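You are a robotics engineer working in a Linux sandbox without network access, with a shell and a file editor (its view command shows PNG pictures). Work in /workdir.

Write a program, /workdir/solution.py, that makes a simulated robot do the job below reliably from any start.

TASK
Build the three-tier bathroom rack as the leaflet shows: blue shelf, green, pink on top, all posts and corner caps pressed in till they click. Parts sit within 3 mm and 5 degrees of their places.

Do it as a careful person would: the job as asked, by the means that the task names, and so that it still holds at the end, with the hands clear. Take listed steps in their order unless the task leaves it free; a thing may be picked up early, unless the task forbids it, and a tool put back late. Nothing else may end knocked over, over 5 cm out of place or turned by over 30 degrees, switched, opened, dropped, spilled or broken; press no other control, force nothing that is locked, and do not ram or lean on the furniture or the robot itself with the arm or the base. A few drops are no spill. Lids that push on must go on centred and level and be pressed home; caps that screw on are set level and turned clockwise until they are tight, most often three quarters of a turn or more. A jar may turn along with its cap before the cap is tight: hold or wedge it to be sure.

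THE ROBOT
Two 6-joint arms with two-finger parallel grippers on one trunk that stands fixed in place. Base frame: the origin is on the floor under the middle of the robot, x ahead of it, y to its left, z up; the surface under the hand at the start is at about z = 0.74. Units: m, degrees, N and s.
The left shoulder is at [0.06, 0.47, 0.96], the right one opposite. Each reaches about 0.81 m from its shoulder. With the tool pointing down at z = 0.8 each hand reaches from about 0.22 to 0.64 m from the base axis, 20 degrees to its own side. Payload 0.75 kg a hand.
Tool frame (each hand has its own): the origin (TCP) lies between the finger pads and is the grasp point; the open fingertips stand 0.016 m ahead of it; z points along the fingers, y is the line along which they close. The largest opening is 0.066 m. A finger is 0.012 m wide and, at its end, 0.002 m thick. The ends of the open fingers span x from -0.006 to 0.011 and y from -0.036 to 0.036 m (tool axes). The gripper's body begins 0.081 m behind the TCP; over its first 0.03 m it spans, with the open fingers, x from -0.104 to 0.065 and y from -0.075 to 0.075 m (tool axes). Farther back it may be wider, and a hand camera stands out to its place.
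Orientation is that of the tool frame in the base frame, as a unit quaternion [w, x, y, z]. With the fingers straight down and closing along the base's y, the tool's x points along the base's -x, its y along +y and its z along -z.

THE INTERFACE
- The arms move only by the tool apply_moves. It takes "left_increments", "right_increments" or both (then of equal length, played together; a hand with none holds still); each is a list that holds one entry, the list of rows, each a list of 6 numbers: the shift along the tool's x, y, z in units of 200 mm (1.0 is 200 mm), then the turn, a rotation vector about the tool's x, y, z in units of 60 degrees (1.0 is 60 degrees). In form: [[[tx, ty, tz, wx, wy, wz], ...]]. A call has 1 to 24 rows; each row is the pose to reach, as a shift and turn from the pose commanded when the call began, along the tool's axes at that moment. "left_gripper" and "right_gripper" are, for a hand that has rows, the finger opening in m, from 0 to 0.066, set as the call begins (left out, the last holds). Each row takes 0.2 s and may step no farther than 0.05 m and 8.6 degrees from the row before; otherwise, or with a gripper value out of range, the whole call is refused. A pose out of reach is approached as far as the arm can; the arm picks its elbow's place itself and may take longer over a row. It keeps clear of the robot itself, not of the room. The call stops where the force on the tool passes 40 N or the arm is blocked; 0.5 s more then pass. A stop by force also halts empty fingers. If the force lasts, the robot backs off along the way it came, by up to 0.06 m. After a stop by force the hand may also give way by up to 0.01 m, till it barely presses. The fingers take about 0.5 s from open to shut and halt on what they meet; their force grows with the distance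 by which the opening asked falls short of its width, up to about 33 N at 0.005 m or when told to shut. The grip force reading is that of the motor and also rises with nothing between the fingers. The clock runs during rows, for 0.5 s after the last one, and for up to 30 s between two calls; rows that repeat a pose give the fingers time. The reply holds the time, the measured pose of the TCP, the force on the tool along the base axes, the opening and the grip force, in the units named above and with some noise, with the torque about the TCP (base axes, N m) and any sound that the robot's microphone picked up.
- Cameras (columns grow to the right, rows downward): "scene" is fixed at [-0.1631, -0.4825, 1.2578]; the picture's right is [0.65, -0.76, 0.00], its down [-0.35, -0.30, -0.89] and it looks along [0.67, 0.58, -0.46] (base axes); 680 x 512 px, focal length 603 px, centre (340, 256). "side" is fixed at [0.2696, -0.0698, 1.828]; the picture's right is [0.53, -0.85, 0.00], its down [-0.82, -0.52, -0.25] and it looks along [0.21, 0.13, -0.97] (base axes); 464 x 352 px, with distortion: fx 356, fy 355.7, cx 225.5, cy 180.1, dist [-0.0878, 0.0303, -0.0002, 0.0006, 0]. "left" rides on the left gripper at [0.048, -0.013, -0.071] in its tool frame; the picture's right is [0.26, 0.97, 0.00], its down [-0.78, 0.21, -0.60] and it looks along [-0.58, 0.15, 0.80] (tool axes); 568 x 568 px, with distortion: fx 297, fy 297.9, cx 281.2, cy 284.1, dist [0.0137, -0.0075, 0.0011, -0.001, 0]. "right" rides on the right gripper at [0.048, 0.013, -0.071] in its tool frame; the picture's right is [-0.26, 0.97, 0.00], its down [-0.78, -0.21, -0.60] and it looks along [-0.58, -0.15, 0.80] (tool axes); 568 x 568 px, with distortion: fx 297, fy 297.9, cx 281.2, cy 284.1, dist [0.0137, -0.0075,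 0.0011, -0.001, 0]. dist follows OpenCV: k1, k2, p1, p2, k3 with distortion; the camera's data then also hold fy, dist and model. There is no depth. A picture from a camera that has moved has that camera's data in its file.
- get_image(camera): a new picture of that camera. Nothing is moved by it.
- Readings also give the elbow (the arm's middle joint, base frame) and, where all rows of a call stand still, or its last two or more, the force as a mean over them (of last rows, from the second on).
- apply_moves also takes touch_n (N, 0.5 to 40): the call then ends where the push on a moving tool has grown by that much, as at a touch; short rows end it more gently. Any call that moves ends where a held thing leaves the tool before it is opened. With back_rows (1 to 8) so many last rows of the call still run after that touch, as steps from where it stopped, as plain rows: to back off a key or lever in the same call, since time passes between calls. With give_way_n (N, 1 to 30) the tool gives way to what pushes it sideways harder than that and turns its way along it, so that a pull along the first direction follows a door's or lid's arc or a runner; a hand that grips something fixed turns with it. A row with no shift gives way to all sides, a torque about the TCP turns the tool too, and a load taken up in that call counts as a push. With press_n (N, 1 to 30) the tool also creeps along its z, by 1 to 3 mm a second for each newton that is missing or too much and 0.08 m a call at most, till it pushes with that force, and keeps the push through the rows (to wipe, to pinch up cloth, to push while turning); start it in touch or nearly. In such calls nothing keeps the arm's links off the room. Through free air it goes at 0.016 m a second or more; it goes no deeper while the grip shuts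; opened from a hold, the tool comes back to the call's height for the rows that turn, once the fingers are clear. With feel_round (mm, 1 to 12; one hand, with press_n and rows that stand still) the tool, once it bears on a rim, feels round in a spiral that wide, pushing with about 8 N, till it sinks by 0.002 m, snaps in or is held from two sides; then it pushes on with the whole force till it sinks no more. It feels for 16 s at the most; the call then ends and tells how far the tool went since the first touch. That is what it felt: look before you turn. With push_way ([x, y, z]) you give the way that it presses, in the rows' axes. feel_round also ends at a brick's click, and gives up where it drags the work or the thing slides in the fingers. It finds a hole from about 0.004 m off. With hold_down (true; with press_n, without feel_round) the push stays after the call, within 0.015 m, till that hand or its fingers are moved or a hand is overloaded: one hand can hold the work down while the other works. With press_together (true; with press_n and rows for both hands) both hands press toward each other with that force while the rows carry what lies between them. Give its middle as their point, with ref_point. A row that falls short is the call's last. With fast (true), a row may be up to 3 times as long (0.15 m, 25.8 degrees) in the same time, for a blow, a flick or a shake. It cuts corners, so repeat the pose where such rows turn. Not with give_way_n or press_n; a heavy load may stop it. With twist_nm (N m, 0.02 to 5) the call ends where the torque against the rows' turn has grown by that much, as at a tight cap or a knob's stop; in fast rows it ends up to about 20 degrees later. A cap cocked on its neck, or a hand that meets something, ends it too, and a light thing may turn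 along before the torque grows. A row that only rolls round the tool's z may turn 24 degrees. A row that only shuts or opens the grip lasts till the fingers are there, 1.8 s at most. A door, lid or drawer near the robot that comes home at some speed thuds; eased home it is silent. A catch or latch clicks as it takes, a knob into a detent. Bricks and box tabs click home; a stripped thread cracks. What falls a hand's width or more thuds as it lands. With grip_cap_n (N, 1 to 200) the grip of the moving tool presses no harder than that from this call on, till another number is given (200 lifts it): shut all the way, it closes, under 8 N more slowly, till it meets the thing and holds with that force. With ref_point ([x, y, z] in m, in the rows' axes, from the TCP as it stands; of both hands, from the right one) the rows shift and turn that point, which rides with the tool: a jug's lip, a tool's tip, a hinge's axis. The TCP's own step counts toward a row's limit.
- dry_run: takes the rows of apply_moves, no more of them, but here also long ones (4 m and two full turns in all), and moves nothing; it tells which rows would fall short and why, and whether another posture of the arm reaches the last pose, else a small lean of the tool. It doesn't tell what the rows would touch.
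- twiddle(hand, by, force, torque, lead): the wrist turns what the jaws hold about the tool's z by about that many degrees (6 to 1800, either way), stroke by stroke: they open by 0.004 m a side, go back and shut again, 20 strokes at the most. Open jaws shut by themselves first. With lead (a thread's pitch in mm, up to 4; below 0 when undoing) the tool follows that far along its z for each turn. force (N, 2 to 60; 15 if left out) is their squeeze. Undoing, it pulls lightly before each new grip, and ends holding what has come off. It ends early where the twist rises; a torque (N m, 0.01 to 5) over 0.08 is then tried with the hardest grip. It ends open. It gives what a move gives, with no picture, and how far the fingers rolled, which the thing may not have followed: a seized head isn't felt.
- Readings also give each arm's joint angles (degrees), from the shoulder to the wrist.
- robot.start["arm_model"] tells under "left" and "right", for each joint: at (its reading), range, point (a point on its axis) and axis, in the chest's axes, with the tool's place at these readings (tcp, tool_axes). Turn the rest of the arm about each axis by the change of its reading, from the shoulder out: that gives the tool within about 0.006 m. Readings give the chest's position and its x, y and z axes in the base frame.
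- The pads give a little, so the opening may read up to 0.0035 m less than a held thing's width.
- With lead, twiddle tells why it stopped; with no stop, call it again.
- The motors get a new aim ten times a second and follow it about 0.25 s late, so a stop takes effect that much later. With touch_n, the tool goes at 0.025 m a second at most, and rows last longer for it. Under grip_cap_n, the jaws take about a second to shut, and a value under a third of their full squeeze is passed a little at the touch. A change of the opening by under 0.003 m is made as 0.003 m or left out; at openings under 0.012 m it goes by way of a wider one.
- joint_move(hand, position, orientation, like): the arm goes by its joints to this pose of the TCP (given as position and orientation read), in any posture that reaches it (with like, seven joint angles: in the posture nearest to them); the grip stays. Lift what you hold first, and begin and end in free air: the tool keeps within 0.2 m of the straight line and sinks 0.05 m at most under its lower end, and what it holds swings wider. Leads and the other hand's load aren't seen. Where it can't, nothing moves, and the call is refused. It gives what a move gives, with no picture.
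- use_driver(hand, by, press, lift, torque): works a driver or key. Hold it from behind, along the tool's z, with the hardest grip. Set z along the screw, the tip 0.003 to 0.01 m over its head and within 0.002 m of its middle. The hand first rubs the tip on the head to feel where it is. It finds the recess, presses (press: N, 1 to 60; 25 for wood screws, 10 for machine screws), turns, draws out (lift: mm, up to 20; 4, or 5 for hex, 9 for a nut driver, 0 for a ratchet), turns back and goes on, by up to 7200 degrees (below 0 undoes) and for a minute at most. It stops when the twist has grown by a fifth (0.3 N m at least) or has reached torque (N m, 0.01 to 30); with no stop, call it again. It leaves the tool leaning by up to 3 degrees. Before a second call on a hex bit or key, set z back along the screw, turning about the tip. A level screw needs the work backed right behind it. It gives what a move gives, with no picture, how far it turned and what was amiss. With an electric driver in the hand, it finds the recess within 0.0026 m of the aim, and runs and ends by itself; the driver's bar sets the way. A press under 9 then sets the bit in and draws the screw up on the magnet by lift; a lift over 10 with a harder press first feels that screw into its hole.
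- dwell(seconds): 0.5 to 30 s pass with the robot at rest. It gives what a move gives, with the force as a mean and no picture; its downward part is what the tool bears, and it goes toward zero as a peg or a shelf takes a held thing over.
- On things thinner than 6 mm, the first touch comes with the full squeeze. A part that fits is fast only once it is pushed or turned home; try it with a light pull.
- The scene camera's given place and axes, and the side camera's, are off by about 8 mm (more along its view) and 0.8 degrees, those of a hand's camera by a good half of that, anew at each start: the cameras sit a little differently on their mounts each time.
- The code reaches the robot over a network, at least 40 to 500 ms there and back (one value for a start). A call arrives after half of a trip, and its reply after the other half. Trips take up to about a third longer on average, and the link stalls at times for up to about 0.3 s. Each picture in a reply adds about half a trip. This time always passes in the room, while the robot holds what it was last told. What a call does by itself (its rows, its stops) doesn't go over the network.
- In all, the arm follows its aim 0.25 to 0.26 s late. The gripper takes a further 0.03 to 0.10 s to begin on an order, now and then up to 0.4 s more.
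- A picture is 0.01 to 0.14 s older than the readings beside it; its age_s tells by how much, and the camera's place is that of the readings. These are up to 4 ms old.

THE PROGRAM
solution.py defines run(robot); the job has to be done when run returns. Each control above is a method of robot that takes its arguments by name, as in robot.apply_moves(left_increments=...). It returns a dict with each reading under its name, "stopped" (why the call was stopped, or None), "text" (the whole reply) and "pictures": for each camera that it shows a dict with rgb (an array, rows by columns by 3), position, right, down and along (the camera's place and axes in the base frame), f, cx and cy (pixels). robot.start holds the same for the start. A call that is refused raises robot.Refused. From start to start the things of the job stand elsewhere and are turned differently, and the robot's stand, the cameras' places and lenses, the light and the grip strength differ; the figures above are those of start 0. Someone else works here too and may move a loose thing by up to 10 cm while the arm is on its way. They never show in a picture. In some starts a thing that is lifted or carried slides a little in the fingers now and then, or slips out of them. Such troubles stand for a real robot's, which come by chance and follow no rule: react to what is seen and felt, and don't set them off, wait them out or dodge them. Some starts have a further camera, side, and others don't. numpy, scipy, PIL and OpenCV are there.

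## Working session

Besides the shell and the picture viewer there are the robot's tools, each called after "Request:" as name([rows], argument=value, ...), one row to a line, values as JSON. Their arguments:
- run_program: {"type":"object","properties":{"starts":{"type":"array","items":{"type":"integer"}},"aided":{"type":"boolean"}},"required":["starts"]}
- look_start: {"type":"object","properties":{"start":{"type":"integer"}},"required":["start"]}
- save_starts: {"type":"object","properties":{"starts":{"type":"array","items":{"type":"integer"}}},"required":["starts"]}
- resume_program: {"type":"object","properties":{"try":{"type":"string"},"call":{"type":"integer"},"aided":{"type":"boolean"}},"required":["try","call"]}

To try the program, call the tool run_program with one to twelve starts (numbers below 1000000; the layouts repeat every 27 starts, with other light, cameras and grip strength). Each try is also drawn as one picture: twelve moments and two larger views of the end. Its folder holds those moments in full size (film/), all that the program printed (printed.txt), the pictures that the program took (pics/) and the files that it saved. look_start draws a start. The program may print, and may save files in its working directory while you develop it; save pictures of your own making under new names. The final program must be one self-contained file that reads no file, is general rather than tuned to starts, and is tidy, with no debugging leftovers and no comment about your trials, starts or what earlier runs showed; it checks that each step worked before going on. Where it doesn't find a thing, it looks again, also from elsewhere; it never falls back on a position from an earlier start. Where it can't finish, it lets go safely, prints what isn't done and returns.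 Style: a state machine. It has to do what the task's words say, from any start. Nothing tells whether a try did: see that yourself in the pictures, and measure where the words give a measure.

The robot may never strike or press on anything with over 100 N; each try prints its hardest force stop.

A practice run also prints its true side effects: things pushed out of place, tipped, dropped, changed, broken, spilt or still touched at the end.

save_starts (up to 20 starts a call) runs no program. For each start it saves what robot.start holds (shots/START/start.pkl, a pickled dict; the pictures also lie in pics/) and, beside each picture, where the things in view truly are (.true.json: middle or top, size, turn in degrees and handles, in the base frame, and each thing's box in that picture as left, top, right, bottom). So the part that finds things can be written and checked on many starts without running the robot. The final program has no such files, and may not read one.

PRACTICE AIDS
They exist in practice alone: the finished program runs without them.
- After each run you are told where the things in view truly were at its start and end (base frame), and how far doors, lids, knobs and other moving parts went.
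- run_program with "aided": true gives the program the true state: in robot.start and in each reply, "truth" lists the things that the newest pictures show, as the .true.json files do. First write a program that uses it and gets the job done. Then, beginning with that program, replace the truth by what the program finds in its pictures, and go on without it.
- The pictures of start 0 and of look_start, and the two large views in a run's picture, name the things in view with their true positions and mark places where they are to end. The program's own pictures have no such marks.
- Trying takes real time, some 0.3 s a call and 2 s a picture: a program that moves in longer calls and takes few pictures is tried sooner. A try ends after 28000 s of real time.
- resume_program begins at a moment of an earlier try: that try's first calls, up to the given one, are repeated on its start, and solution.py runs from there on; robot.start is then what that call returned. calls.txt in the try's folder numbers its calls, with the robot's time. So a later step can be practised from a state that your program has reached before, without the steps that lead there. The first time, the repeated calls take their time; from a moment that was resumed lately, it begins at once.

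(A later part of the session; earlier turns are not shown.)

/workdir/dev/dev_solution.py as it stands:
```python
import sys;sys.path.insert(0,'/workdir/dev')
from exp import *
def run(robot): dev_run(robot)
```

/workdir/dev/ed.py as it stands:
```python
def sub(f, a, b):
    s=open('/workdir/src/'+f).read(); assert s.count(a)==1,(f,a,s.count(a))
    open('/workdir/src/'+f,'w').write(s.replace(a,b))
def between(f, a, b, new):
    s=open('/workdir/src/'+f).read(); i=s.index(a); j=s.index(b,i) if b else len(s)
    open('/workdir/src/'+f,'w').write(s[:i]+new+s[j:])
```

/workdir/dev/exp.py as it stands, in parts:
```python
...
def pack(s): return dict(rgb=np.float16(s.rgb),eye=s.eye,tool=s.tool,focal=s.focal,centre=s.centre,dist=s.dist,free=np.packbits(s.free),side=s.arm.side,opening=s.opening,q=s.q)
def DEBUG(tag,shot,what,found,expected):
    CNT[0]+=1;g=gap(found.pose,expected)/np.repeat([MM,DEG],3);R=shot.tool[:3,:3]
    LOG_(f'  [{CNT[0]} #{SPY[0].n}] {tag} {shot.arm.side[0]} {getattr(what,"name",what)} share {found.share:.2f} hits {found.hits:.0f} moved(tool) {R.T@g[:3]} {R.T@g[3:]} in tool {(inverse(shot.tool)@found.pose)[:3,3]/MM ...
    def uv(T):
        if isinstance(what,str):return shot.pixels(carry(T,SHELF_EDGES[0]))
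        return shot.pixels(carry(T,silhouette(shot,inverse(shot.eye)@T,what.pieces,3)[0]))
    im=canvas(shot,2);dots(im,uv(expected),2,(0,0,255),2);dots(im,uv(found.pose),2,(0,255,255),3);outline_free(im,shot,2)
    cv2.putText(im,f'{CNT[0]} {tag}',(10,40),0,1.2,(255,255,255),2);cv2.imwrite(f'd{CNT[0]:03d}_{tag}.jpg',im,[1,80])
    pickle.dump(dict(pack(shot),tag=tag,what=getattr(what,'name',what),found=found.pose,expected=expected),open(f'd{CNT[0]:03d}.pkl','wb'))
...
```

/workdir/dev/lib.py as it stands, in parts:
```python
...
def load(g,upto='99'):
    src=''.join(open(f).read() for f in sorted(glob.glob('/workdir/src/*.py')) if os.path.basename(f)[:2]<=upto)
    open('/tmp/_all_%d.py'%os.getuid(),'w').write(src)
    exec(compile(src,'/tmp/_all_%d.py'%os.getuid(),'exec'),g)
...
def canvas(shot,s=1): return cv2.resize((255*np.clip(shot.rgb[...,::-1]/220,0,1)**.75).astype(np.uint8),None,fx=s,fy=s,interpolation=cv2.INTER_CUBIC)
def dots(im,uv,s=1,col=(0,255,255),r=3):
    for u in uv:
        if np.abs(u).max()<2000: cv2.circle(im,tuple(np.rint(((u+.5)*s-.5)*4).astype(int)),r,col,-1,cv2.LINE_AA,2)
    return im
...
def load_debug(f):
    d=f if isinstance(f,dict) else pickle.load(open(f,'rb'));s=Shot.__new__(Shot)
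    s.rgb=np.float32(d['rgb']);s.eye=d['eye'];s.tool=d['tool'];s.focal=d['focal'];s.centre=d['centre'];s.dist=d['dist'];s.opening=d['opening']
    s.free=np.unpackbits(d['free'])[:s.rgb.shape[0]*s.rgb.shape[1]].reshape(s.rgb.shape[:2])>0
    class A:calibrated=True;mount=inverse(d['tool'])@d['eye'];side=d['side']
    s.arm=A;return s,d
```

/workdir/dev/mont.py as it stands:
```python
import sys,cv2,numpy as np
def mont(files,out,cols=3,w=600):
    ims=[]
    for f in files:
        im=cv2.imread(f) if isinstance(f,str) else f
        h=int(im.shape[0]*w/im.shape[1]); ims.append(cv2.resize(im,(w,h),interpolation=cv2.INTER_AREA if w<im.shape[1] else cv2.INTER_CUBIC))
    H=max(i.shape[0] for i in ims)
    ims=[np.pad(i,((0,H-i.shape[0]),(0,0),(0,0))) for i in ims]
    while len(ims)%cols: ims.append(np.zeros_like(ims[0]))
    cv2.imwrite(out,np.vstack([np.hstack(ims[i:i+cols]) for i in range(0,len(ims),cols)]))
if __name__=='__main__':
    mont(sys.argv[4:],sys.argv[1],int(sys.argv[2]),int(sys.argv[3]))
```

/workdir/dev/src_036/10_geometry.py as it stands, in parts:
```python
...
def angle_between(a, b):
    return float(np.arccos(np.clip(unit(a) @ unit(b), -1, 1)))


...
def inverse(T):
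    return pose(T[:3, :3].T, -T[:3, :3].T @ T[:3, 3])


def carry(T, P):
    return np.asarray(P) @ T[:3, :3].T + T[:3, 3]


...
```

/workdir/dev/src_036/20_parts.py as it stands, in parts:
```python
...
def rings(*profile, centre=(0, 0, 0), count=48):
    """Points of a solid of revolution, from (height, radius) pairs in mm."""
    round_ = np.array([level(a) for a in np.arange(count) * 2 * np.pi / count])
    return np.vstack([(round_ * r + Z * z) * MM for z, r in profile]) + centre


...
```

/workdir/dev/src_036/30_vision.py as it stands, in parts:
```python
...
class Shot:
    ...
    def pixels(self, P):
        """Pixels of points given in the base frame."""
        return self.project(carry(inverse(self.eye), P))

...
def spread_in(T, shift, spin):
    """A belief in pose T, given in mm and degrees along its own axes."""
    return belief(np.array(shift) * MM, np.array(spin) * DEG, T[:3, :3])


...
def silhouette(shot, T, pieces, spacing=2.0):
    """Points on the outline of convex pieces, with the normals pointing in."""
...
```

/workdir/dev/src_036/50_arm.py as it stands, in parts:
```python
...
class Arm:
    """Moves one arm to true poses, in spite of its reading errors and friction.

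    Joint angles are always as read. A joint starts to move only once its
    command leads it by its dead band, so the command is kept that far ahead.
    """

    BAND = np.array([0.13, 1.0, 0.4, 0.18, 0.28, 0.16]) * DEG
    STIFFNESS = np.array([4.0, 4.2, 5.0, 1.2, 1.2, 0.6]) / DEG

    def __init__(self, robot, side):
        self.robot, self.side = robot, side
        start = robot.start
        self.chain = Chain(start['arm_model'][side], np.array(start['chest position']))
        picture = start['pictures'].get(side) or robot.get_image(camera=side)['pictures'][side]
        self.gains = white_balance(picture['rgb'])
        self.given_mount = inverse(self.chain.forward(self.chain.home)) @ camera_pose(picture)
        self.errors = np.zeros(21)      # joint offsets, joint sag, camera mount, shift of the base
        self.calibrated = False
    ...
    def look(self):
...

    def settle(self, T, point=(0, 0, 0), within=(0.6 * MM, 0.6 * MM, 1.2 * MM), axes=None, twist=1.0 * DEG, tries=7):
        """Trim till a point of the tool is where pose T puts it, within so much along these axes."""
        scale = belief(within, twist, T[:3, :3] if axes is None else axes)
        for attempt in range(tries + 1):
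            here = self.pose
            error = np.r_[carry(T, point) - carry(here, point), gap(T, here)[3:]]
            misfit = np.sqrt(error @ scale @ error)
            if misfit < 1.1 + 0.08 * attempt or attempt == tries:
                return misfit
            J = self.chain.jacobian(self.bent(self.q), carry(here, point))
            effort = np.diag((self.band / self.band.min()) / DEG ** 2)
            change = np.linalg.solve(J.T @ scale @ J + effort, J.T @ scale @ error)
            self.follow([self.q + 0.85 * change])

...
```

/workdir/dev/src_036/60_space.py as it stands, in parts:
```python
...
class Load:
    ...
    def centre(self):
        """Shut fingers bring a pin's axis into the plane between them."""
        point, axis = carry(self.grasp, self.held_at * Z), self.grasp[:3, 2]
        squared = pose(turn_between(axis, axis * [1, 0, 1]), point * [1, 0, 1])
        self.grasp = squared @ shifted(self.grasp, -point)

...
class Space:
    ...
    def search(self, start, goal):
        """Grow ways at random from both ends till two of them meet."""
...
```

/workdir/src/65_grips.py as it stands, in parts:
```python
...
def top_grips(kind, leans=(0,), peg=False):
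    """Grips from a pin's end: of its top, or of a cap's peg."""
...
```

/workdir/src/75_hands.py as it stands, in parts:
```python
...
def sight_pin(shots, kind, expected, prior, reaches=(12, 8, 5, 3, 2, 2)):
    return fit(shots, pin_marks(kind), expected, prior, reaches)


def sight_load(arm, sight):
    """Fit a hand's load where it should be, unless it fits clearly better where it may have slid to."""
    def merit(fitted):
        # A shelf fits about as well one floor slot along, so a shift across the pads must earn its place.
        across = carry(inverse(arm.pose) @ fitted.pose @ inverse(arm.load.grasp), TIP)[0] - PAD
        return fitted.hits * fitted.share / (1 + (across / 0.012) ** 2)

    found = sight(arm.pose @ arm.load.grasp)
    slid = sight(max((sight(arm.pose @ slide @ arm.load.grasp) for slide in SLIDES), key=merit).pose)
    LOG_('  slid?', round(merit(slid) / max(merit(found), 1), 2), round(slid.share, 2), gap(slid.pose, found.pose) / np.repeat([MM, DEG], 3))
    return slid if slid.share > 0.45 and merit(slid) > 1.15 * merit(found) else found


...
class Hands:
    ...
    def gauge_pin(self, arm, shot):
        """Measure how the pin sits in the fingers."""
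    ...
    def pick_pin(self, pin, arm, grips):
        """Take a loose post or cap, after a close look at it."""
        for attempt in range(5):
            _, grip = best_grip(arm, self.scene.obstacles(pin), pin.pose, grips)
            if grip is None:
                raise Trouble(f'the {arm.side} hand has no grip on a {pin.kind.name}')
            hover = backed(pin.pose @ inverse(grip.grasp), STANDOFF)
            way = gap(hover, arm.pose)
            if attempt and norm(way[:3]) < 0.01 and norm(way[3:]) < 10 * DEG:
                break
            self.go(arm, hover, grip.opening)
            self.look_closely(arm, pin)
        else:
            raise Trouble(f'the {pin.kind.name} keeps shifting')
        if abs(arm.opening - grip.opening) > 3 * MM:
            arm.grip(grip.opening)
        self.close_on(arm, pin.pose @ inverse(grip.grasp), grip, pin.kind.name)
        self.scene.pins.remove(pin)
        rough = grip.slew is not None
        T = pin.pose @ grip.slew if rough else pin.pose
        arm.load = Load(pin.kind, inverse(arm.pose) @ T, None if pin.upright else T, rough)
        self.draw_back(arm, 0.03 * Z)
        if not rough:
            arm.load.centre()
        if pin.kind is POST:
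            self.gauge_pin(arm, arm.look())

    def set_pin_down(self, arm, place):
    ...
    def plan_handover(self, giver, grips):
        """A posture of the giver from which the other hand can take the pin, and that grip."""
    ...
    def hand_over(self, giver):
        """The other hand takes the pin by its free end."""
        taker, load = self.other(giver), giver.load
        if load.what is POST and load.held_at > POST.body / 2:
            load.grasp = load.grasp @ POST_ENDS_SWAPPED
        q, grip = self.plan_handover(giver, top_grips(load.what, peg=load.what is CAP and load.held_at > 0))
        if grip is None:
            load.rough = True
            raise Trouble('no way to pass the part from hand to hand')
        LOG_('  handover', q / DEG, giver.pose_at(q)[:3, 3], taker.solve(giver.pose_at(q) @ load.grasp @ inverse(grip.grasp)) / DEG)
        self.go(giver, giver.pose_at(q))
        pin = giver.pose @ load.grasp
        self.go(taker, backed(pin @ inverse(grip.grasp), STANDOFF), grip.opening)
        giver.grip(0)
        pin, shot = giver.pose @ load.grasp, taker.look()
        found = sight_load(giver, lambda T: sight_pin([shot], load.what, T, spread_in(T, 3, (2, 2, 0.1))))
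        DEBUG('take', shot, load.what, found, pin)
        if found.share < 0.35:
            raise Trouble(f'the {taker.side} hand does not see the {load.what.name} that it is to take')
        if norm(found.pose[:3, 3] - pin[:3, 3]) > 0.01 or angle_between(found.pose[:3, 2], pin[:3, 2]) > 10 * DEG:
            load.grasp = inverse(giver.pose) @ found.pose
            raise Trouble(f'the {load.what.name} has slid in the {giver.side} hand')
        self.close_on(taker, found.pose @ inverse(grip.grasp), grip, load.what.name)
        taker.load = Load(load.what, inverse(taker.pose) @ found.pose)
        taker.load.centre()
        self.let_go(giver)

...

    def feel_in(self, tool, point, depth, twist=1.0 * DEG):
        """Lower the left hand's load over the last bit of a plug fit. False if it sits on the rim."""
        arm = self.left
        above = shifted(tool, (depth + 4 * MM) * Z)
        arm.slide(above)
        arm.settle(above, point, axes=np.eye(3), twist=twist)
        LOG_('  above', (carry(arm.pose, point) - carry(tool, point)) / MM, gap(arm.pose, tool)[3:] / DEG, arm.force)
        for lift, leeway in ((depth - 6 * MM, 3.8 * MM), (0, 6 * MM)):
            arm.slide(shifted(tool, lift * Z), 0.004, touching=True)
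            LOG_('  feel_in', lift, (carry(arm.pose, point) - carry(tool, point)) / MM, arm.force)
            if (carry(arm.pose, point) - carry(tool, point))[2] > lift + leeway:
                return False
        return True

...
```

```bash
cd /workdir/dev; cat > t_take2.py <<'E'
from exp import *
files=sys.argv[1:];tiles=[]
for f in files:
    s,d=load_debug(f'../runs/{f}.pkl');E=d['expected'];kind=CAP if d['what']=='cap' else POST
    nom=sight_pin([s],kind,E,spread_in(E,3,(2,2,0.1)));c=s.pixels(carry(E,0.0*Z)).astype(int);k=5;row=[]
    print(f,'nominal',round(nom.share,2),round(nom.hits),(gap(nom.pose,E)/np.repeat([MM,DEG],3)).round(1),'view angle',round(angle_between(E[:3,2],s.eye[:3,3]-E[:3,3])/DEG))
    for T,col in((None,None),(nom.pose,(0,0,255)),(d['found'],(0,255,255))):
        im=canvas(s,k)
        if T is not None:
            dots(im,s.pixels(carry(T,silhouette(s,inverse(s.eye)@T,kind.pieces,3)[0])),k,col,2)
            dots(im,s.pixels(carry(T,rings((-14,4.5),count=16))),k,col,2)
        row.append(im[(c[1]-38)*k:(c[1]+38)*k,(c[0]-38)*k:(c[0]+38)*k])
    tiles.append(np.vstack(row))
cv2.imwrite('../v/m.jpg',np.hstack(tiles))
E
python t_take2.py 038_start228/d017 038_start228/d023 032_start110/d065 032_start30/d079
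```

```text
038_start228/d017 nominal 0.73 61 [-0.7 -0.5 -1.6 -0.9  2.1  0.9] view angle 163
038_start228/d023 nominal 0.96 88 [-0.6 -1.   1.6  1.8 -0.1 -0.4] view angle 164
032_start110/d065 nominal 0.71 60 [-1.7  7.4 -3.3 -2.9  0.   0.1] view angle 17
032_start30/d079 nominal 0.92 72 [ 0.6  0.6  3.8 -0.7 -0.2 -0. ] view angle 18
```

View /workdir/v/m.jpg

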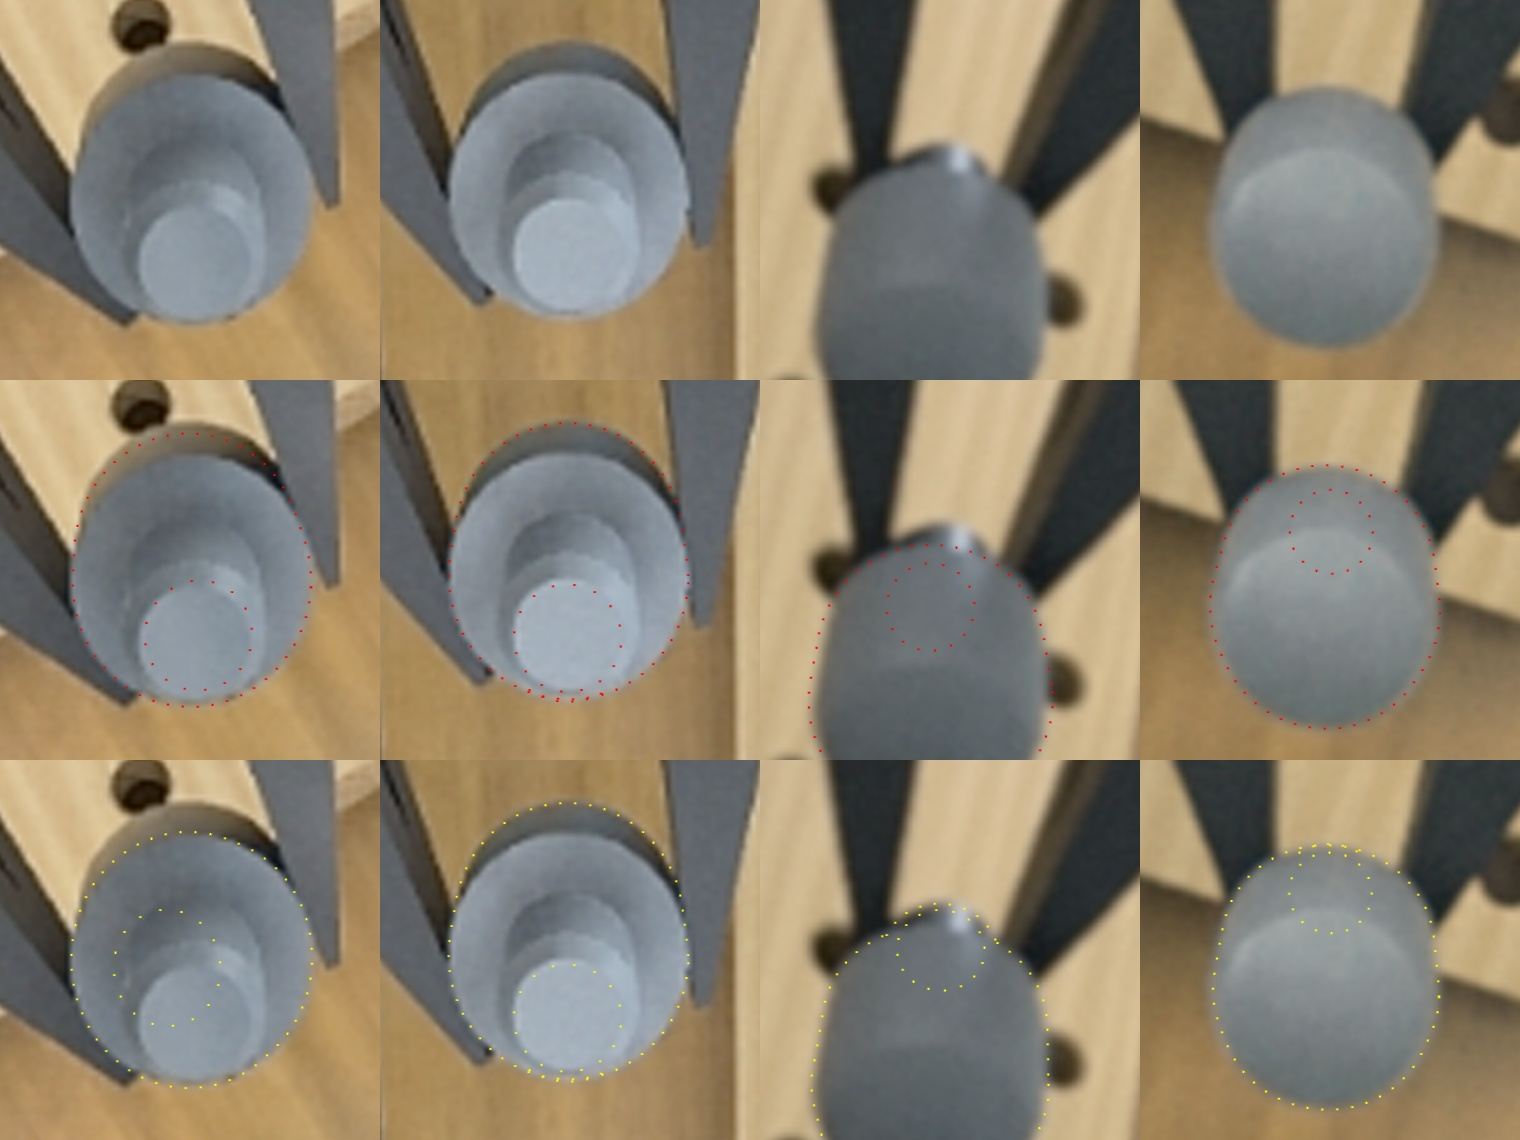

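```bash
cd /workdir/dev; python - <<'E'
from ed import *
sub('75_hands.py',"    return slid if slid.share > 0.45 and merit(slid) > 1.15 * merit(found) else found",
"    lead = 1.3 if arm.load.what is CAP else 1.15\n    return slid if slid.share > 0.45 and merit(slid) > lead * merit(found) else found")
sub('75_hands.py',"""        q, grip = self.plan_handover(giver, top_grips(load.what, peg=load.what is CAP and load.held_at > 0))
""","""        by_peg = load.what is CAP and load.held_at > 0
        q, grip = self.plan_handover(giver, top_grips(load.what, peg=by_peg))
""")
sub('75_hands.py',"""        found = sight_load(giver, lambda T: sight_pin([shot], load.what, T, spread_in(T, 3, (2, 2, 0.1))))
""","""
        def sight(T):
            return sight_pin([shot], load.what, T, spread_in(T, 3, (2, 2, 0.1)))

        # Seen from its peg, a cap's outline doesn't tell whether it has tilted.
        found = sight(pin) if by_peg else sight_load(giver, sight)
""")
E
cat ../solution.py
```

```text
import sys;sys.path.insert(0,'/workdir/dev')
from exp import *
def run(robot): dev_resume(robot,('037_start228',733,'survey'),('037_start229',1009,'fetch_pin'))
```

Request:
resume_program(try="037_start229", call=1009, aided=true)

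```text
start 229: the program ran to its end; ended at 5251 s after 1232 calls; force stops 1, the hardest at 45 N; side effects: rk cap1 on the floor; picture: runs/039_start229/film.png
truly, at the start (base frame, m): blue shelf middle [0.481, 0.295, 0.761], turned -168.0 degrees; green shelf middle [0.359, 0.532, 0.757], turned -91.0 degrees; pink shelf middle [0.621, 0.52, 0.757], turned -8.0 degrees; rack post middle [0.457, -0.016, 0.795], turned 122.0 degrees; rack post middle [0.485, -0.06, 0.795], turned 122.0 degrees; rack post middle [0.512, -0.104, 0.795], turned 122.0 degrees; rack post middle [0.54, -0.148, 0.795], turned 122.0 degrees; rack post middle [0.408, -0.047, 0.795], turned 122.0 degrees; rack post middle [0.436, -0.091, 0.795], turned 122.0 degrees; rack post middle [0.463, -0.135, 0.795], turned 122.0 degrees; rack post middle [0.491, -0.179, 0.795], turned 122.0 degrees; corner cap middle [0.453, 0.161, 0.751], turned 24.0 degrees; corner cap middle [0.31, 0.091, 0.751], turned -160.0 degrees; corner cap middle [0.548, 0.071, 0.751], turned 89.0 degrees; corner cap middle [0.293, -0.008, 0.751], turned 60.0 degrees; post stand middle [0.449, -0.113, 0.751], turned -58.0 degrees
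truly, at the end (base frame, m): blue shelf middle [0.412, 0.315, 0.761], turned -180.0 degrees; green shelf middle [0.412, 0.315, 0.865], turned -180.0 degrees; pink shelf middle [0.412, 0.315, 0.965], turned 0.0 degrees; rack post middle [0.506, 0.374, 0.915], turned -3.0 degrees; rack post middle [0.506, 0.256, 0.815], turned -62.0 degrees; rack post middle [0.318, 0.374, 0.915], turned 30.0 degrees; rack post middle [0.318, 0.374, 0.815], turned 103.0 degrees; rack post middle [0.506, 0.256, 0.915], turned 64.0 degrees; rack post middle [0.318, 0.256, 0.815], turned 132.0 degrees; rack post middle [0.318, 0.256, 0.915], turned -53.0 degrees; rack post middle [0.506, 0.374, 0.815], turned -46.0 degrees; corner cap middle [0.318, 0.256, 0.984], turned -166.0 degrees; corner cap middle [0.358, 0.605, 0.011], turned -77.0 degrees; corner cap middle [0.318, 0.374, 0.984], turned 124.0 degrees; corner cap middle [0.506, 0.374, 0.984], turned -25.0 degrees; short divider middle [0.485, -0.545, 0.783], turned -90.0 degrees
resuming ('037_start229', 1009, 'fetch_pin') 0.031
[1029 2274s] fetch_pin: the left arm was stopped: stopped in row 2 (left hand): the force on the tool passed its limit at 45 N (the readings are from after the stop); the commanded pose is now the measured one
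[1353 2980s] fetch_pin: no cap is within reach
[1481 3306s] fetch_pin: no cap is within reach
[1603 3600s] fetch_pin: no cap is within reach
[1721 3871s] fetch_pin: no cap is within reach
[1854 4228s] fetch_pin: no cap is within reach
[1982 4567s] fetch_pin: no cap is within reach
[2111 4898s] fetch_pin: no cap is within reach
[2239 5236s] fetch_pin: no cap is within reach
[2241 5251s] Not finished: 3 of 3 shelves are in place, and 11 of 12 posts and caps are pressed in.
[2241 5251s] end: setbacks 8 detours 2 cpu 250 MB 536
```

```bash
cd /workdir/runs/039_start229; head -22 log.txt | cut -c1-200; awk '$2>=1010 && $2<=1032' moves.txt | cut -c1-150; ls d00*.jpg | head; python ../../dev/mont.py /workdir/v/m.jpg 3 500 $(ls d00[1-4]_*.jpg)
```

```text
== fetch_pin #1009 t 0 tiers 2 seated 7 clicked 7 loose 4
  [1 #1011] pick l post share 0.86 hits 94 moved(tool) [-1.91  0.05 -1.75] [ 0.18 -0.09  0.24] in tool [-58.4    1.39 109.93]
  shut on post 10.6 of 12.0 [-0.86 -1.25  1.51]
  slid? 2.77 0.52 [ 0.47 -1.4  -9.04  7.04  8.77  1.27]
  [2 #1019] gauge l post share 0.52 hits 20 moved(tool) [ 3.7  -0.78  7.66] [-0.82 11.81 -0.91] in tool [-56.46  -2.49  60.7 ]
   rest [(np.float64(1.2), array([0.3 , 0.68])), (np.float64(1.2), array([0.31, 0.69]))]
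   # 1029 l t 2274.5 rows 2 p [362.8 613.9 750.6] F [-1.7, -2.2, 5.7] w 0.0106 32.9  ['stopped in row 2 (left hand): the force on the tool passed its limit at 45 N (the readings are from after the sto
!! fetch_pin: the left arm was stopped: stopped in row 2 (left hand): the force on the tool passed its limit at 45 N (the readings are from after the stop); the commanded pose is now the measured one
== recover #1029 t 2274 tiers 2 seated 7 clicked 7 loose 3
   rest [(np.float64(0.8), array([0.32, 0.69])), (np.float64(0.8), array([0.3 , 0.64]))]
== survey #1043 t 2297 tiers 2 seated 7 clicked 7 loose 4
  shots 1085 18
    standing 0.65 0.97 4
    standing 0.91 0.97 4
    standing 0.69 0.92 4
    standing 0.07 0.29 4
    stand score 0.88175803
    standing 0.0 0.0 4
    standing 0.0 0.0 4
    standing 0.0 0.01 4
    standing 0.0 0.02 4
    standing 0.0 0.02 4
   # 1010 l t 2237.3 rows 23 p [542.2   9.4 812. ] F [-8.9, 9.0, 2.9] w 0.0256 0.1 {'left_gripper': 0.026000000000000002} 
   # 1012 l t 2239.8 rows 6 p [565.8  -7.4 769.1] F [-13.6, 12.8, 4.0] w 0.0256 0.1  
   # 1013 l t 2240.9 rows 2 p [567.9  -8.8 770.6] F [0.8, -0.6, 1.4] w 0.0256 0.1  
   # 1014 l t 2242.1 rows 2 p [566.9  -6.8 767. ] F [4.2, -2.8, 2.2] w 0.0256 0.0  
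   # 1015 l t 2243.3 rows 2 p [568.1  -6.9 767.2] F [-12.6, 12.1, 3.5] w 0.0256 0.1  
   # 1016 l t 2244.4 rows 2 p [569.1  -6.4 764.7] F [-12.2, 12.5, 3.3] w 0.0256 0.0  
   # 1017 l t 2246.0 rows 3 p [569.4  -7.2 764.8] F [-5.8, 5.5, 2.3] w 0.0106 33.5 {'left_gripper': 0.0} 
   # 1018 l t 2247.8 rows 5 p [567.6  -6.  782.5] F [11.3, -11.4, -5.2] w 0.0106 33.1  
   # 1020 l t 2256.4 rows 20 p [ 583.3  193.7 1000.7] F [7.9, -4.1, 0.0] w 0.0106 32.9  
   # 1021 l t 2261.1 rows 20 p [480.1 515.9 995.9] F [10.9, -1.3, 0.6] w 0.0106 33.2  
   # 1022 l t 2265.9 rows 20 p [362.1 612.4 766.9] F [-0.1, 0.7, 2.6] w 0.0106 32.7  
   # 1023 l t 2267.4 rows 4 p [362.7 613.7 750.4] F [-13.3, -3.9, 16.0] w 0.0106 32.7  
   # 1024 l t 2268.6 rows 2 p [362.9 613.9 750.2] F [-5.2, -5.6, 18.4] w 0.0106 32.8  
   # 1025 l t 2269.9 rows 2 p [362.9 614.  750.1] F [-5.0, -6.2, 22.5] w 0.0106 33.6  
   # 1026 l t 2271.1 rows 2 p [362.9 614.4 749.9] F [-3.3, -10.6, 29.0] w 0.0106 33.7  
   # 1027 l t 2272.2 rows 2 p [363.  614.5 749.8] F [-5.4, -10.4, 31.0] w 0.0106 33.5  
   # 1028 l t 2273.4 rows 2 p [363.1 614.8 749.7] F [-4.1, -12.7, 36.0] w 0.0106 33.2  
   # 1029 l t 2274.5 rows 2 p [362.8 613.9 750.6] F [-1.7, -2.2, 5.7] w 0.0106 32.9  ['stopped in row 2 (left hand): the force on the tool passed its 
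   # 1030 l t 2275.9 rows 3 p [362.8 614.  750.6] F [0.7, -2.4, 3.8] w 0.0106 32.9 {'left_gripper': 0.0} 
   # 1031 l t 2277.7 rows 5 p [363.1 614.8 779.5] F [7.3, 1.2, -6.4] w 0.0106 32.8  
   # 1032 l t 2282.3 rows 6 p [400.2 641.4 767.5] F [-9.2, -2.0, 3.7] w 0.0106 33.4  
d001_pick.jpg
d002_gauge.jpg
d003_pick.jpg
d004_pick.jpg
d005_gauge.jpg
d006_take.jpg
d007_take.jpg
d008_gauge.jpg
d009_tier.jpg
```

View /workdir/v/m.jpg

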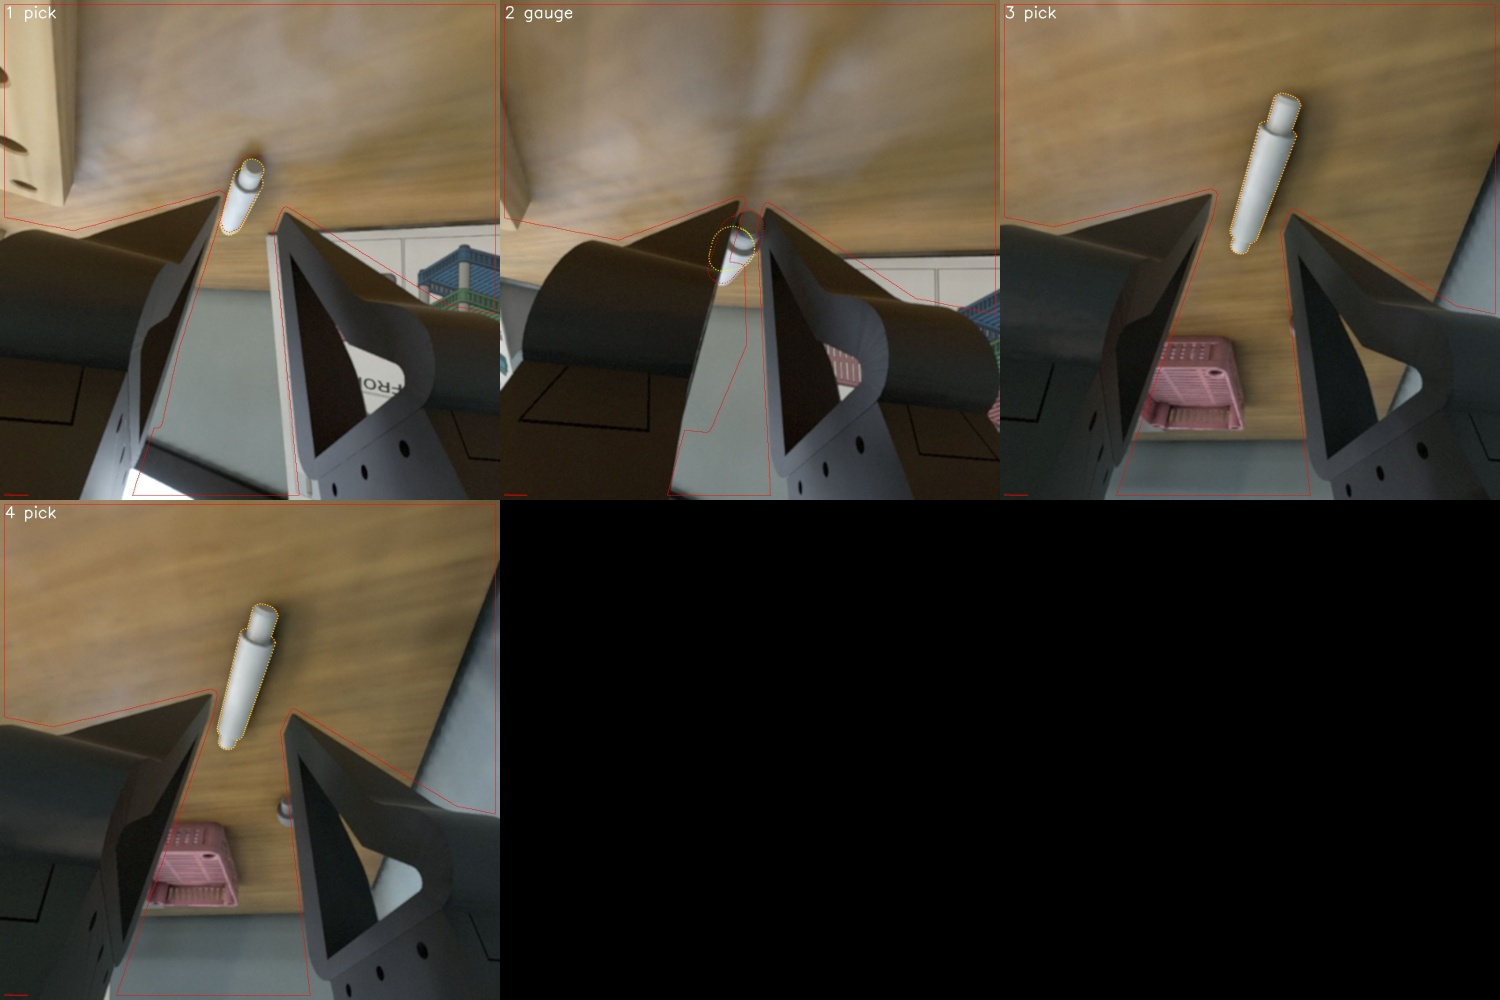

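```bash
cd /workdir/dev; python - <<'E'
import re,glob,numpy as np
F=[]
for f in glob.glob('../runs/032*/moves.txt')+glob.glob('../runs/037*/moves.txt'):
    for l in open(f):
        m=re.search(r'rows 2 p .*F \[(.*?)\]',l)
        if m:F.append([float(x) for x in m[1].split(',')])
F=np.array(F);print(len(F),np.percentile(F[:,2],[50,90,99,99.9,100]).round(1),(F[:,2]>18).sum())
from ed import *
sub('75_hands.py',"""        if not rough:
            arm.load.centre()
        if pin.kind is POST:
            self.gauge_pin(arm, arm.look())
""","""        if not rough:
            arm.load.centre()
            if pin.kind is POST:
                self.gauge_pin(arm, arm.look())
""")
sub('50_arm.py',"""            if misfit < 1.1 + 0.08 * attempt or attempt == tries:
                return misfit
""","""            if misfit < 1.1 + 0.08 * attempt or self.force[2] > self.BEARING:
                return
""")
sub('50_arm.py',"        for attempt in range(tries + 1):\n","        for attempt in range(7):\n")
sub('50_arm.py',", twist=1.0 * DEG, tries=7):",", twist=1.0 * DEG):")
sub('50_arm.py',"    STIFFNESS = np.array([4.0, 4.2, 5.0, 1.2, 1.2, 0.6]) / DEG\n","    STIFFNESS = np.array([4.0, 4.2, 5.0, 1.2, 1.2, 0.6]) / DEG\n    BEARING = 20        # more upward force than friction explains\n")
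E
grep -n 'settle(' ../src/*.py | cut -c1-150; grep -h -B1 -E '^  (shut on post|slid\?)' ../runs/037_start2*/log.txt | grep -c . ; grep -h -E '\] gauge . post' ../runs/037_start2*/log.txt ../runs/039*/log.txt | awk '$7<0.75' | cut -c1-170
```

```text
962 [ 0.9  3.6  4.9 10.1 18.4] 1
../src/50_arm.py:179:    def settle(self, T, point=(0, 0, 0), within=(0.6 * MM, 0.6 * MM, 1.2 * MM), axes=None, twist=1.0 * DEG):
../src/75_hands.py:114:        arm.settle(backed(tool, 2 * MM), TIP, (0.8 * MM, 1.2 * MM, 1.8 * MM), twist=1.5 * DEG)
../src/75_hands.py:184:        arm.settle(shifted(tool, 3 * MM * Z), TIP, (3 * MM, 3 * MM, MM), np.eye(3), 3 * DEG)
../src/75_hands.py:195:        arm.settle(first, tip, (3 * MM, 3 * MM, MM), np.eye(3), 3 * DEG)
../src/75_hands.py:328:        arm.settle(above, point, axes=np.eye(3), twist=twist)
../src/75_hands.py:344:        arm.settle(shifted(tool, 8 * MM * Z), TIP)
497
  [43 #585] gauge r post share 0.65 hits 61 moved(tool) [-0.02  0.94  1.21] [-0.81  0.34 -0.14] in tool [-5.98  0.94 60.88]
  [49 #494] gauge r post share 0.74 hits 110 moved(tool) [-0.76 -0.17  0.47] [-0.08 -0.75 -0.15] in tool [20.55 -0.17 -1.21]
  [62 #815] gauge r post share 0.66 hits 108 moved(tool) [-0.66 -0.29  0.96] [-0.21 -0.79 -0.73] in tool [20.43 -0.29  3.18]
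  [2 #1019] gauge l post share 0.52 hits 20 moved(tool) [ 3.7  -0.78  7.66] [-0.82 11.81 -0.91] in tool [-56.46  -2.49  60.7 ]
```

```bash
cd /workdir/dev; python - <<'E'
from ed import *
sub('50_arm.py',"BEARING = 20 ","BEARING = 15 ")
E
python build.py /tmp/b.py; cp dev_solution.py ../solution.py
```

```text
unused local reach hull_marks
unused local reach measure
2581 lines
```

Request:
run_program(starts=[259,262,263,266], aided=true)

```text
start 259: the program ran to its end; ended at 1410 s after 735 calls; force stops 0; side effects: none; picture: runs/040_start259/film.png
truly, at the start (base frame, m): blue shelf middle [0.404, 0.021, 0.761], turned -179.0 degrees; green shelf middle [0.398, 0.236, 0.757], turned -81.0 degrees; pink shelf middle [0.718, 0.409, 0.757], turned -174.0 degrees; rack post middle [0.526, -0.112, 0.795], turned 90.0 degrees; rack post middle [0.526, -0.164, 0.795], turned 90.0 degrees; rack post middle [0.526, -0.216, 0.795], turned 90.0 degrees; rack post middle [0.526, -0.268, 0.795], turned 90.0 degrees; rack post middle [0.468, -0.112, 0.795], turned 90.0 degrees; rack post middle [0.468, -0.164, 0.795], turned 90.0 degrees; rack post middle [0.468, -0.216, 0.795], turned 90.0 degrees; rack post middle [0.468, -0.268, 0.795], turned 90.0 degrees; corner cap middle [0.374, -0.103, 0.751], turned -101.0 degrees; corner cap middle [0.57, -0.267, 0.751], turned -101.0 degrees; corner cap middle [0.627, -0.185, 0.751], turned -1.0 degrees; corner cap middle [0.521, -0.331, 0.751], turned 57.0 degrees; post stand middle [0.468, -0.19, 0.751], turned -90.0 degrees
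truly, at the end (base frame, m): blue shelf middle [0.423, 0.499, 0.761], turned -179.0 degrees; green shelf middle [0.422, 0.499, 0.865], turned 1.0 degrees; pink shelf middle [0.422, 0.499, 0.965], turned -179.0 degrees; rack post middle [0.517, 0.441, 0.915], turned 60.0 degrees; rack post middle [0.329, 0.439, 0.915], turned -30.0 degrees; rack post middle [0.517, 0.441, 0.815], turned -150.0 degrees; rack post middle [0.329, 0.439, 0.815], turned 105.0 degrees; rack post middle [0.516, 0.559, 0.915], turned 45.0 degrees; rack post middle [0.328, 0.557, 0.915], turned -45.0 degrees; rack post middle [0.516, 0.559, 0.815], turned -45.0 degrees; rack post middle [0.328, 0.557, 0.815], turned 11.0 degrees; corner cap middle [0.328, 0.557, 0.984], turned -53.0 degrees; corner cap middle [0.517, 0.441, 0.984], turned -179.0 degrees; corner cap middle [0.516, 0.559, 0.984], turned 149.0 degrees; corner cap middle [0.329, 0.439, 0.984], turned -30.0 degrees; short divider middle [0.485, -0.645, 0.783], turned -90.0 degrees
[110 260s] move_shelf: the blue shelf is not where it was
[735 1410s] The rack is built.
[735 1410s] end: setbacks 0 detours 2 cpu 80 MB 414

start 262: the program ran to its end; ended at 1199 s after 644 calls; force stops 0; side effects: none; picture: runs/040_start262/film.png
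truly, at the start (base frame, m): blue shelf middle [0.616, 0.126, 0.761], turned -102.0 degrees; green shelf middle [0.403, 0.392, 0.757], turned -79.0 degrees; pink shelf middle [0.64, 0.371, 0.757], turned -17.0 degrees; rack post middle [0.576, -0.062, 0.795], turned 90.0 degrees; rack post middle [0.576, -0.114, 0.795], turned 90.0 degrees; rack post middle [0.576, -0.166, 0.795], turned 90.0 degrees; rack post middle [0.576, -0.218, 0.795], turned 90.0 degrees; rack post middle [0.518, -0.062, 0.795], turned 90.0 degrees; rack post middle [0.518, -0.114, 0.795], turned 90.0 degrees; rack post middle [0.518, -0.166, 0.795], turned 90.0 degrees; rack post middle [0.518, -0.218, 0.795], turned 90.0 degrees; corner cap middle [0.403, -0.04, 0.751], turned -130.0 degrees; corner cap middle [0.517, -0.274, 0.751], turned -69.0 degrees; corner cap middle [0.393, 0.127, 0.751], turned -59.0 degrees; corner cap middle [0.369, -0.184, 0.751], turned 100.0 degrees; post stand middle [0.518, -0.14, 0.751], turned -90.0 degrees
truly, at the end (base frame, m): blue shelf middle [0.41, 0.489, 0.761], turned 90.0 degrees; green shelf middle [0.41, 0.489, 0.865], turned -90.0 degrees; pink shelf middle [0.41, 0.489, 0.965], turned 90.0 degrees; rack post middle [0.351, 0.395, 0.915], turned -92.0 degrees; rack post middle [0.351, 0.583, 0.915], turned 180.0 degrees; rack post middle [0.469, 0.583, 0.915], turned -28.0 degrees; rack post middle [0.469, 0.583, 0.815], turned -150.0 degrees; rack post middle [0.469, 0.395, 0.915], turned 0.0 degrees; rack post middle [0.351, 0.583, 0.815], turned 122.0 degrees; rack post middle [0.351, 0.395, 0.815], turned -176.0 degrees; rack post middle [0.469, 0.395, 0.815], turned -106.0 degrees; corner cap middle [0.351, 0.583, 0.984], turned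 -26.0 degrees; corner cap middle [0.469, 0.583, 0.984], turned -63.0 degrees; corner cap middle [0.351, 0.395, 0.984], turned -64.0 degrees; corner cap middle [0.469, 0.395, 0.984], turned -178.0 degrees; grey dish middle [0.413, -0.61, 0.751], turned -90.0 degrees
[644 1199s] The rack is built.
[644 1199s] end: setbacks 0 detours 0 cpu 63 MB 402

start 263: the program ran to its end; ended at 1333 s after 685 calls; force stops 0; side effects: none; picture: runs/040_start263/film.png
truly, at the start (base frame, m): blue shelf middle [0.472, 0.185, 0.761], turned -88.0 degrees; green shelf middle [0.349, 0.453, 0.757], turned 93.0 degrees; pink shelf middle [0.592, 0.594, 0.757], turned -19.0 degrees; rack post middle [0.525, -0.025, 0.795], turned 98.0 degrees; rack post middle [0.532, -0.077, 0.795], turned 98.0 degrees; rack post middle [0.538, -0.128, 0.795], turned 98.0 degrees; rack post middle [0.545, -0.18, 0.795], turned 98.0 degrees; rack post middle [0.467, -0.033, 0.795], turned 98.0 degrees; rack post middle [0.474, -0.084, 0.795], turned 98.0 degrees; rack post middle [0.481, -0.136, 0.795], turned 98.0 degrees; rack post middle [0.488, -0.187, 0.795], turned 98.0 degrees; corner cap middle [0.314, 0.047, 0.751], turned -93.0 degrees; corner cap middle [0.355, 0.054, 0.751], turned 167.0 degrees; corner cap middle [0.576, 0.096, 0.751], turned -156.0 degrees; corner cap middle [0.344, -0.024, 0.751], turned 123.0 degrees; post stand middle [0.477, -0.11, 0.751], turned -82.0 degrees
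truly, at the end (base frame, m): blue shelf middle [0.375, 0.232, 0.761], turned 180.0 degrees; green shelf middle [0.375, 0.233, 0.865], turned 0.0 degrees; pink shelf middle [0.375, 0.233, 0.965], turned 0.0 degrees; rack post middle [0.469, 0.174, 0.915], turned -36.0 degrees; rack post middle [0.281, 0.174, 0.915], turned -156.0 degrees; rack post middle [0.469, 0.292, 0.915], turned -50.0 degrees; rack post middle [0.469, 0.291, 0.815], turned 9.0 degrees; rack post middle [0.281, 0.292, 0.915], turned -35.0 degrees; rack post middle [0.469, 0.173, 0.815], turned -39.0 degrees; rack post middle [0.281, 0.173, 0.815], turned -170.0 degrees; rack post middle [0.281, 0.291, 0.815], turned 27.0 degrees; corner cap middle [0.281, 0.174, 0.984], turned 72.0 degrees; corner cap middle [0.469, 0.174, 0.984], turned -165.0 degrees; corner cap middle [0.281, 0.292, 0.984], turned -52.0 degrees; corner cap middle [0.469, 0.292, 0.984], turned -106.0 degrees; short divider middle [0.485, -0.545, 0.783], turned -90.0 degrees
[685 1333s] The rack is built.
[685 1333s] end: setbacks 0 detours 1 cpu 67 MB 397

start 266: the program ran to its end; ended at 1217 s after 614 calls; force stops 0; side effects: none; picture: runs/040_start266/film.png
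truly, at the start (base frame, m): blue shelf middle [0.56, 0.136, 0.761], turned 78.0 degrees; green shelf middle [0.365, 0.441, 0.757], turned -108.0 degrees; pink shelf middle [0.563, 0.418, 0.757], turned -92.0 degrees; rack post middle [0.452, -0.099, 0.795], turned 77.0 degrees; rack post middle [0.44, -0.149, 0.795], turned 77.0 degrees; rack post middle [0.429, -0.2, 0.795], turned 77.0 degrees; rack post middle [0.417, -0.251, 0.795], turned 77.0 degrees; rack post middle [0.396, -0.086, 0.795], turned 77.0 degrees; rack post middle [0.384, -0.136, 0.795], turned 77.0 degrees; rack post middle [0.372, -0.187, 0.795], turned 77.0 degrees; rack post middle [0.36, -0.238, 0.795], turned 77.0 degrees; corner cap middle [0.475, -0.349, 0.751], turned -152.0 degrees; corner cap middle [0.637, -0.091, 0.751], turned -108.0 degrees; corner cap middle [0.413, -0.318, 0.751], turned -67.0 degrees; corner cap middle [0.285, 0.026, 0.751], turned -38.0 degrees; post stand middle [0.378, -0.162, 0.751], turned -103.0 degrees
truly, at the end (base frame, m): blue shelf middle [0.38, 0.226, 0.761], turned -1.0 degrees; green shelf middle [0.38, 0.225, 0.865], turned 179.0 degrees; pink shelf middle [0.38, 0.225, 0.965], turned 179.0 degrees; rack post middle [0.473, 0.166, 0.815], turned -33.0 degrees; rack post middle [0.287, 0.286, 0.915], turned -77.0 degrees; rack post middle [0.285, 0.168, 0.915], turned -167.0 degrees; rack post middle [0.287, 0.286, 0.815], turned -46.0 degrees; rack post middle [0.285, 0.168, 0.815], turned -154.0 degrees; rack post middle [0.475, 0.283, 0.915], turned 87.0 degrees; rack post middle [0.473, 0.165, 0.915], turned 12.0 degrees; rack post middle [0.475, 0.284, 0.815], turned -64.0 degrees; corner cap middle [0.285, 0.168, 0.984], turned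 73.0 degrees; corner cap middle [0.473, 0.165, 0.984], turned -104.0 degrees; corner cap middle [0.286, 0.286, 0.984], turned -76.0 degrees; corner cap middle [0.474, 0.283, 0.984], turned -91.0 degrees; short divider middle [0.485, -0.645, 0.783], turned -90.0 degrees
[614 1217s] The rack is built.
[614 1217s] end: setbacks 0 detours 0 cpu 55 MB 402
```

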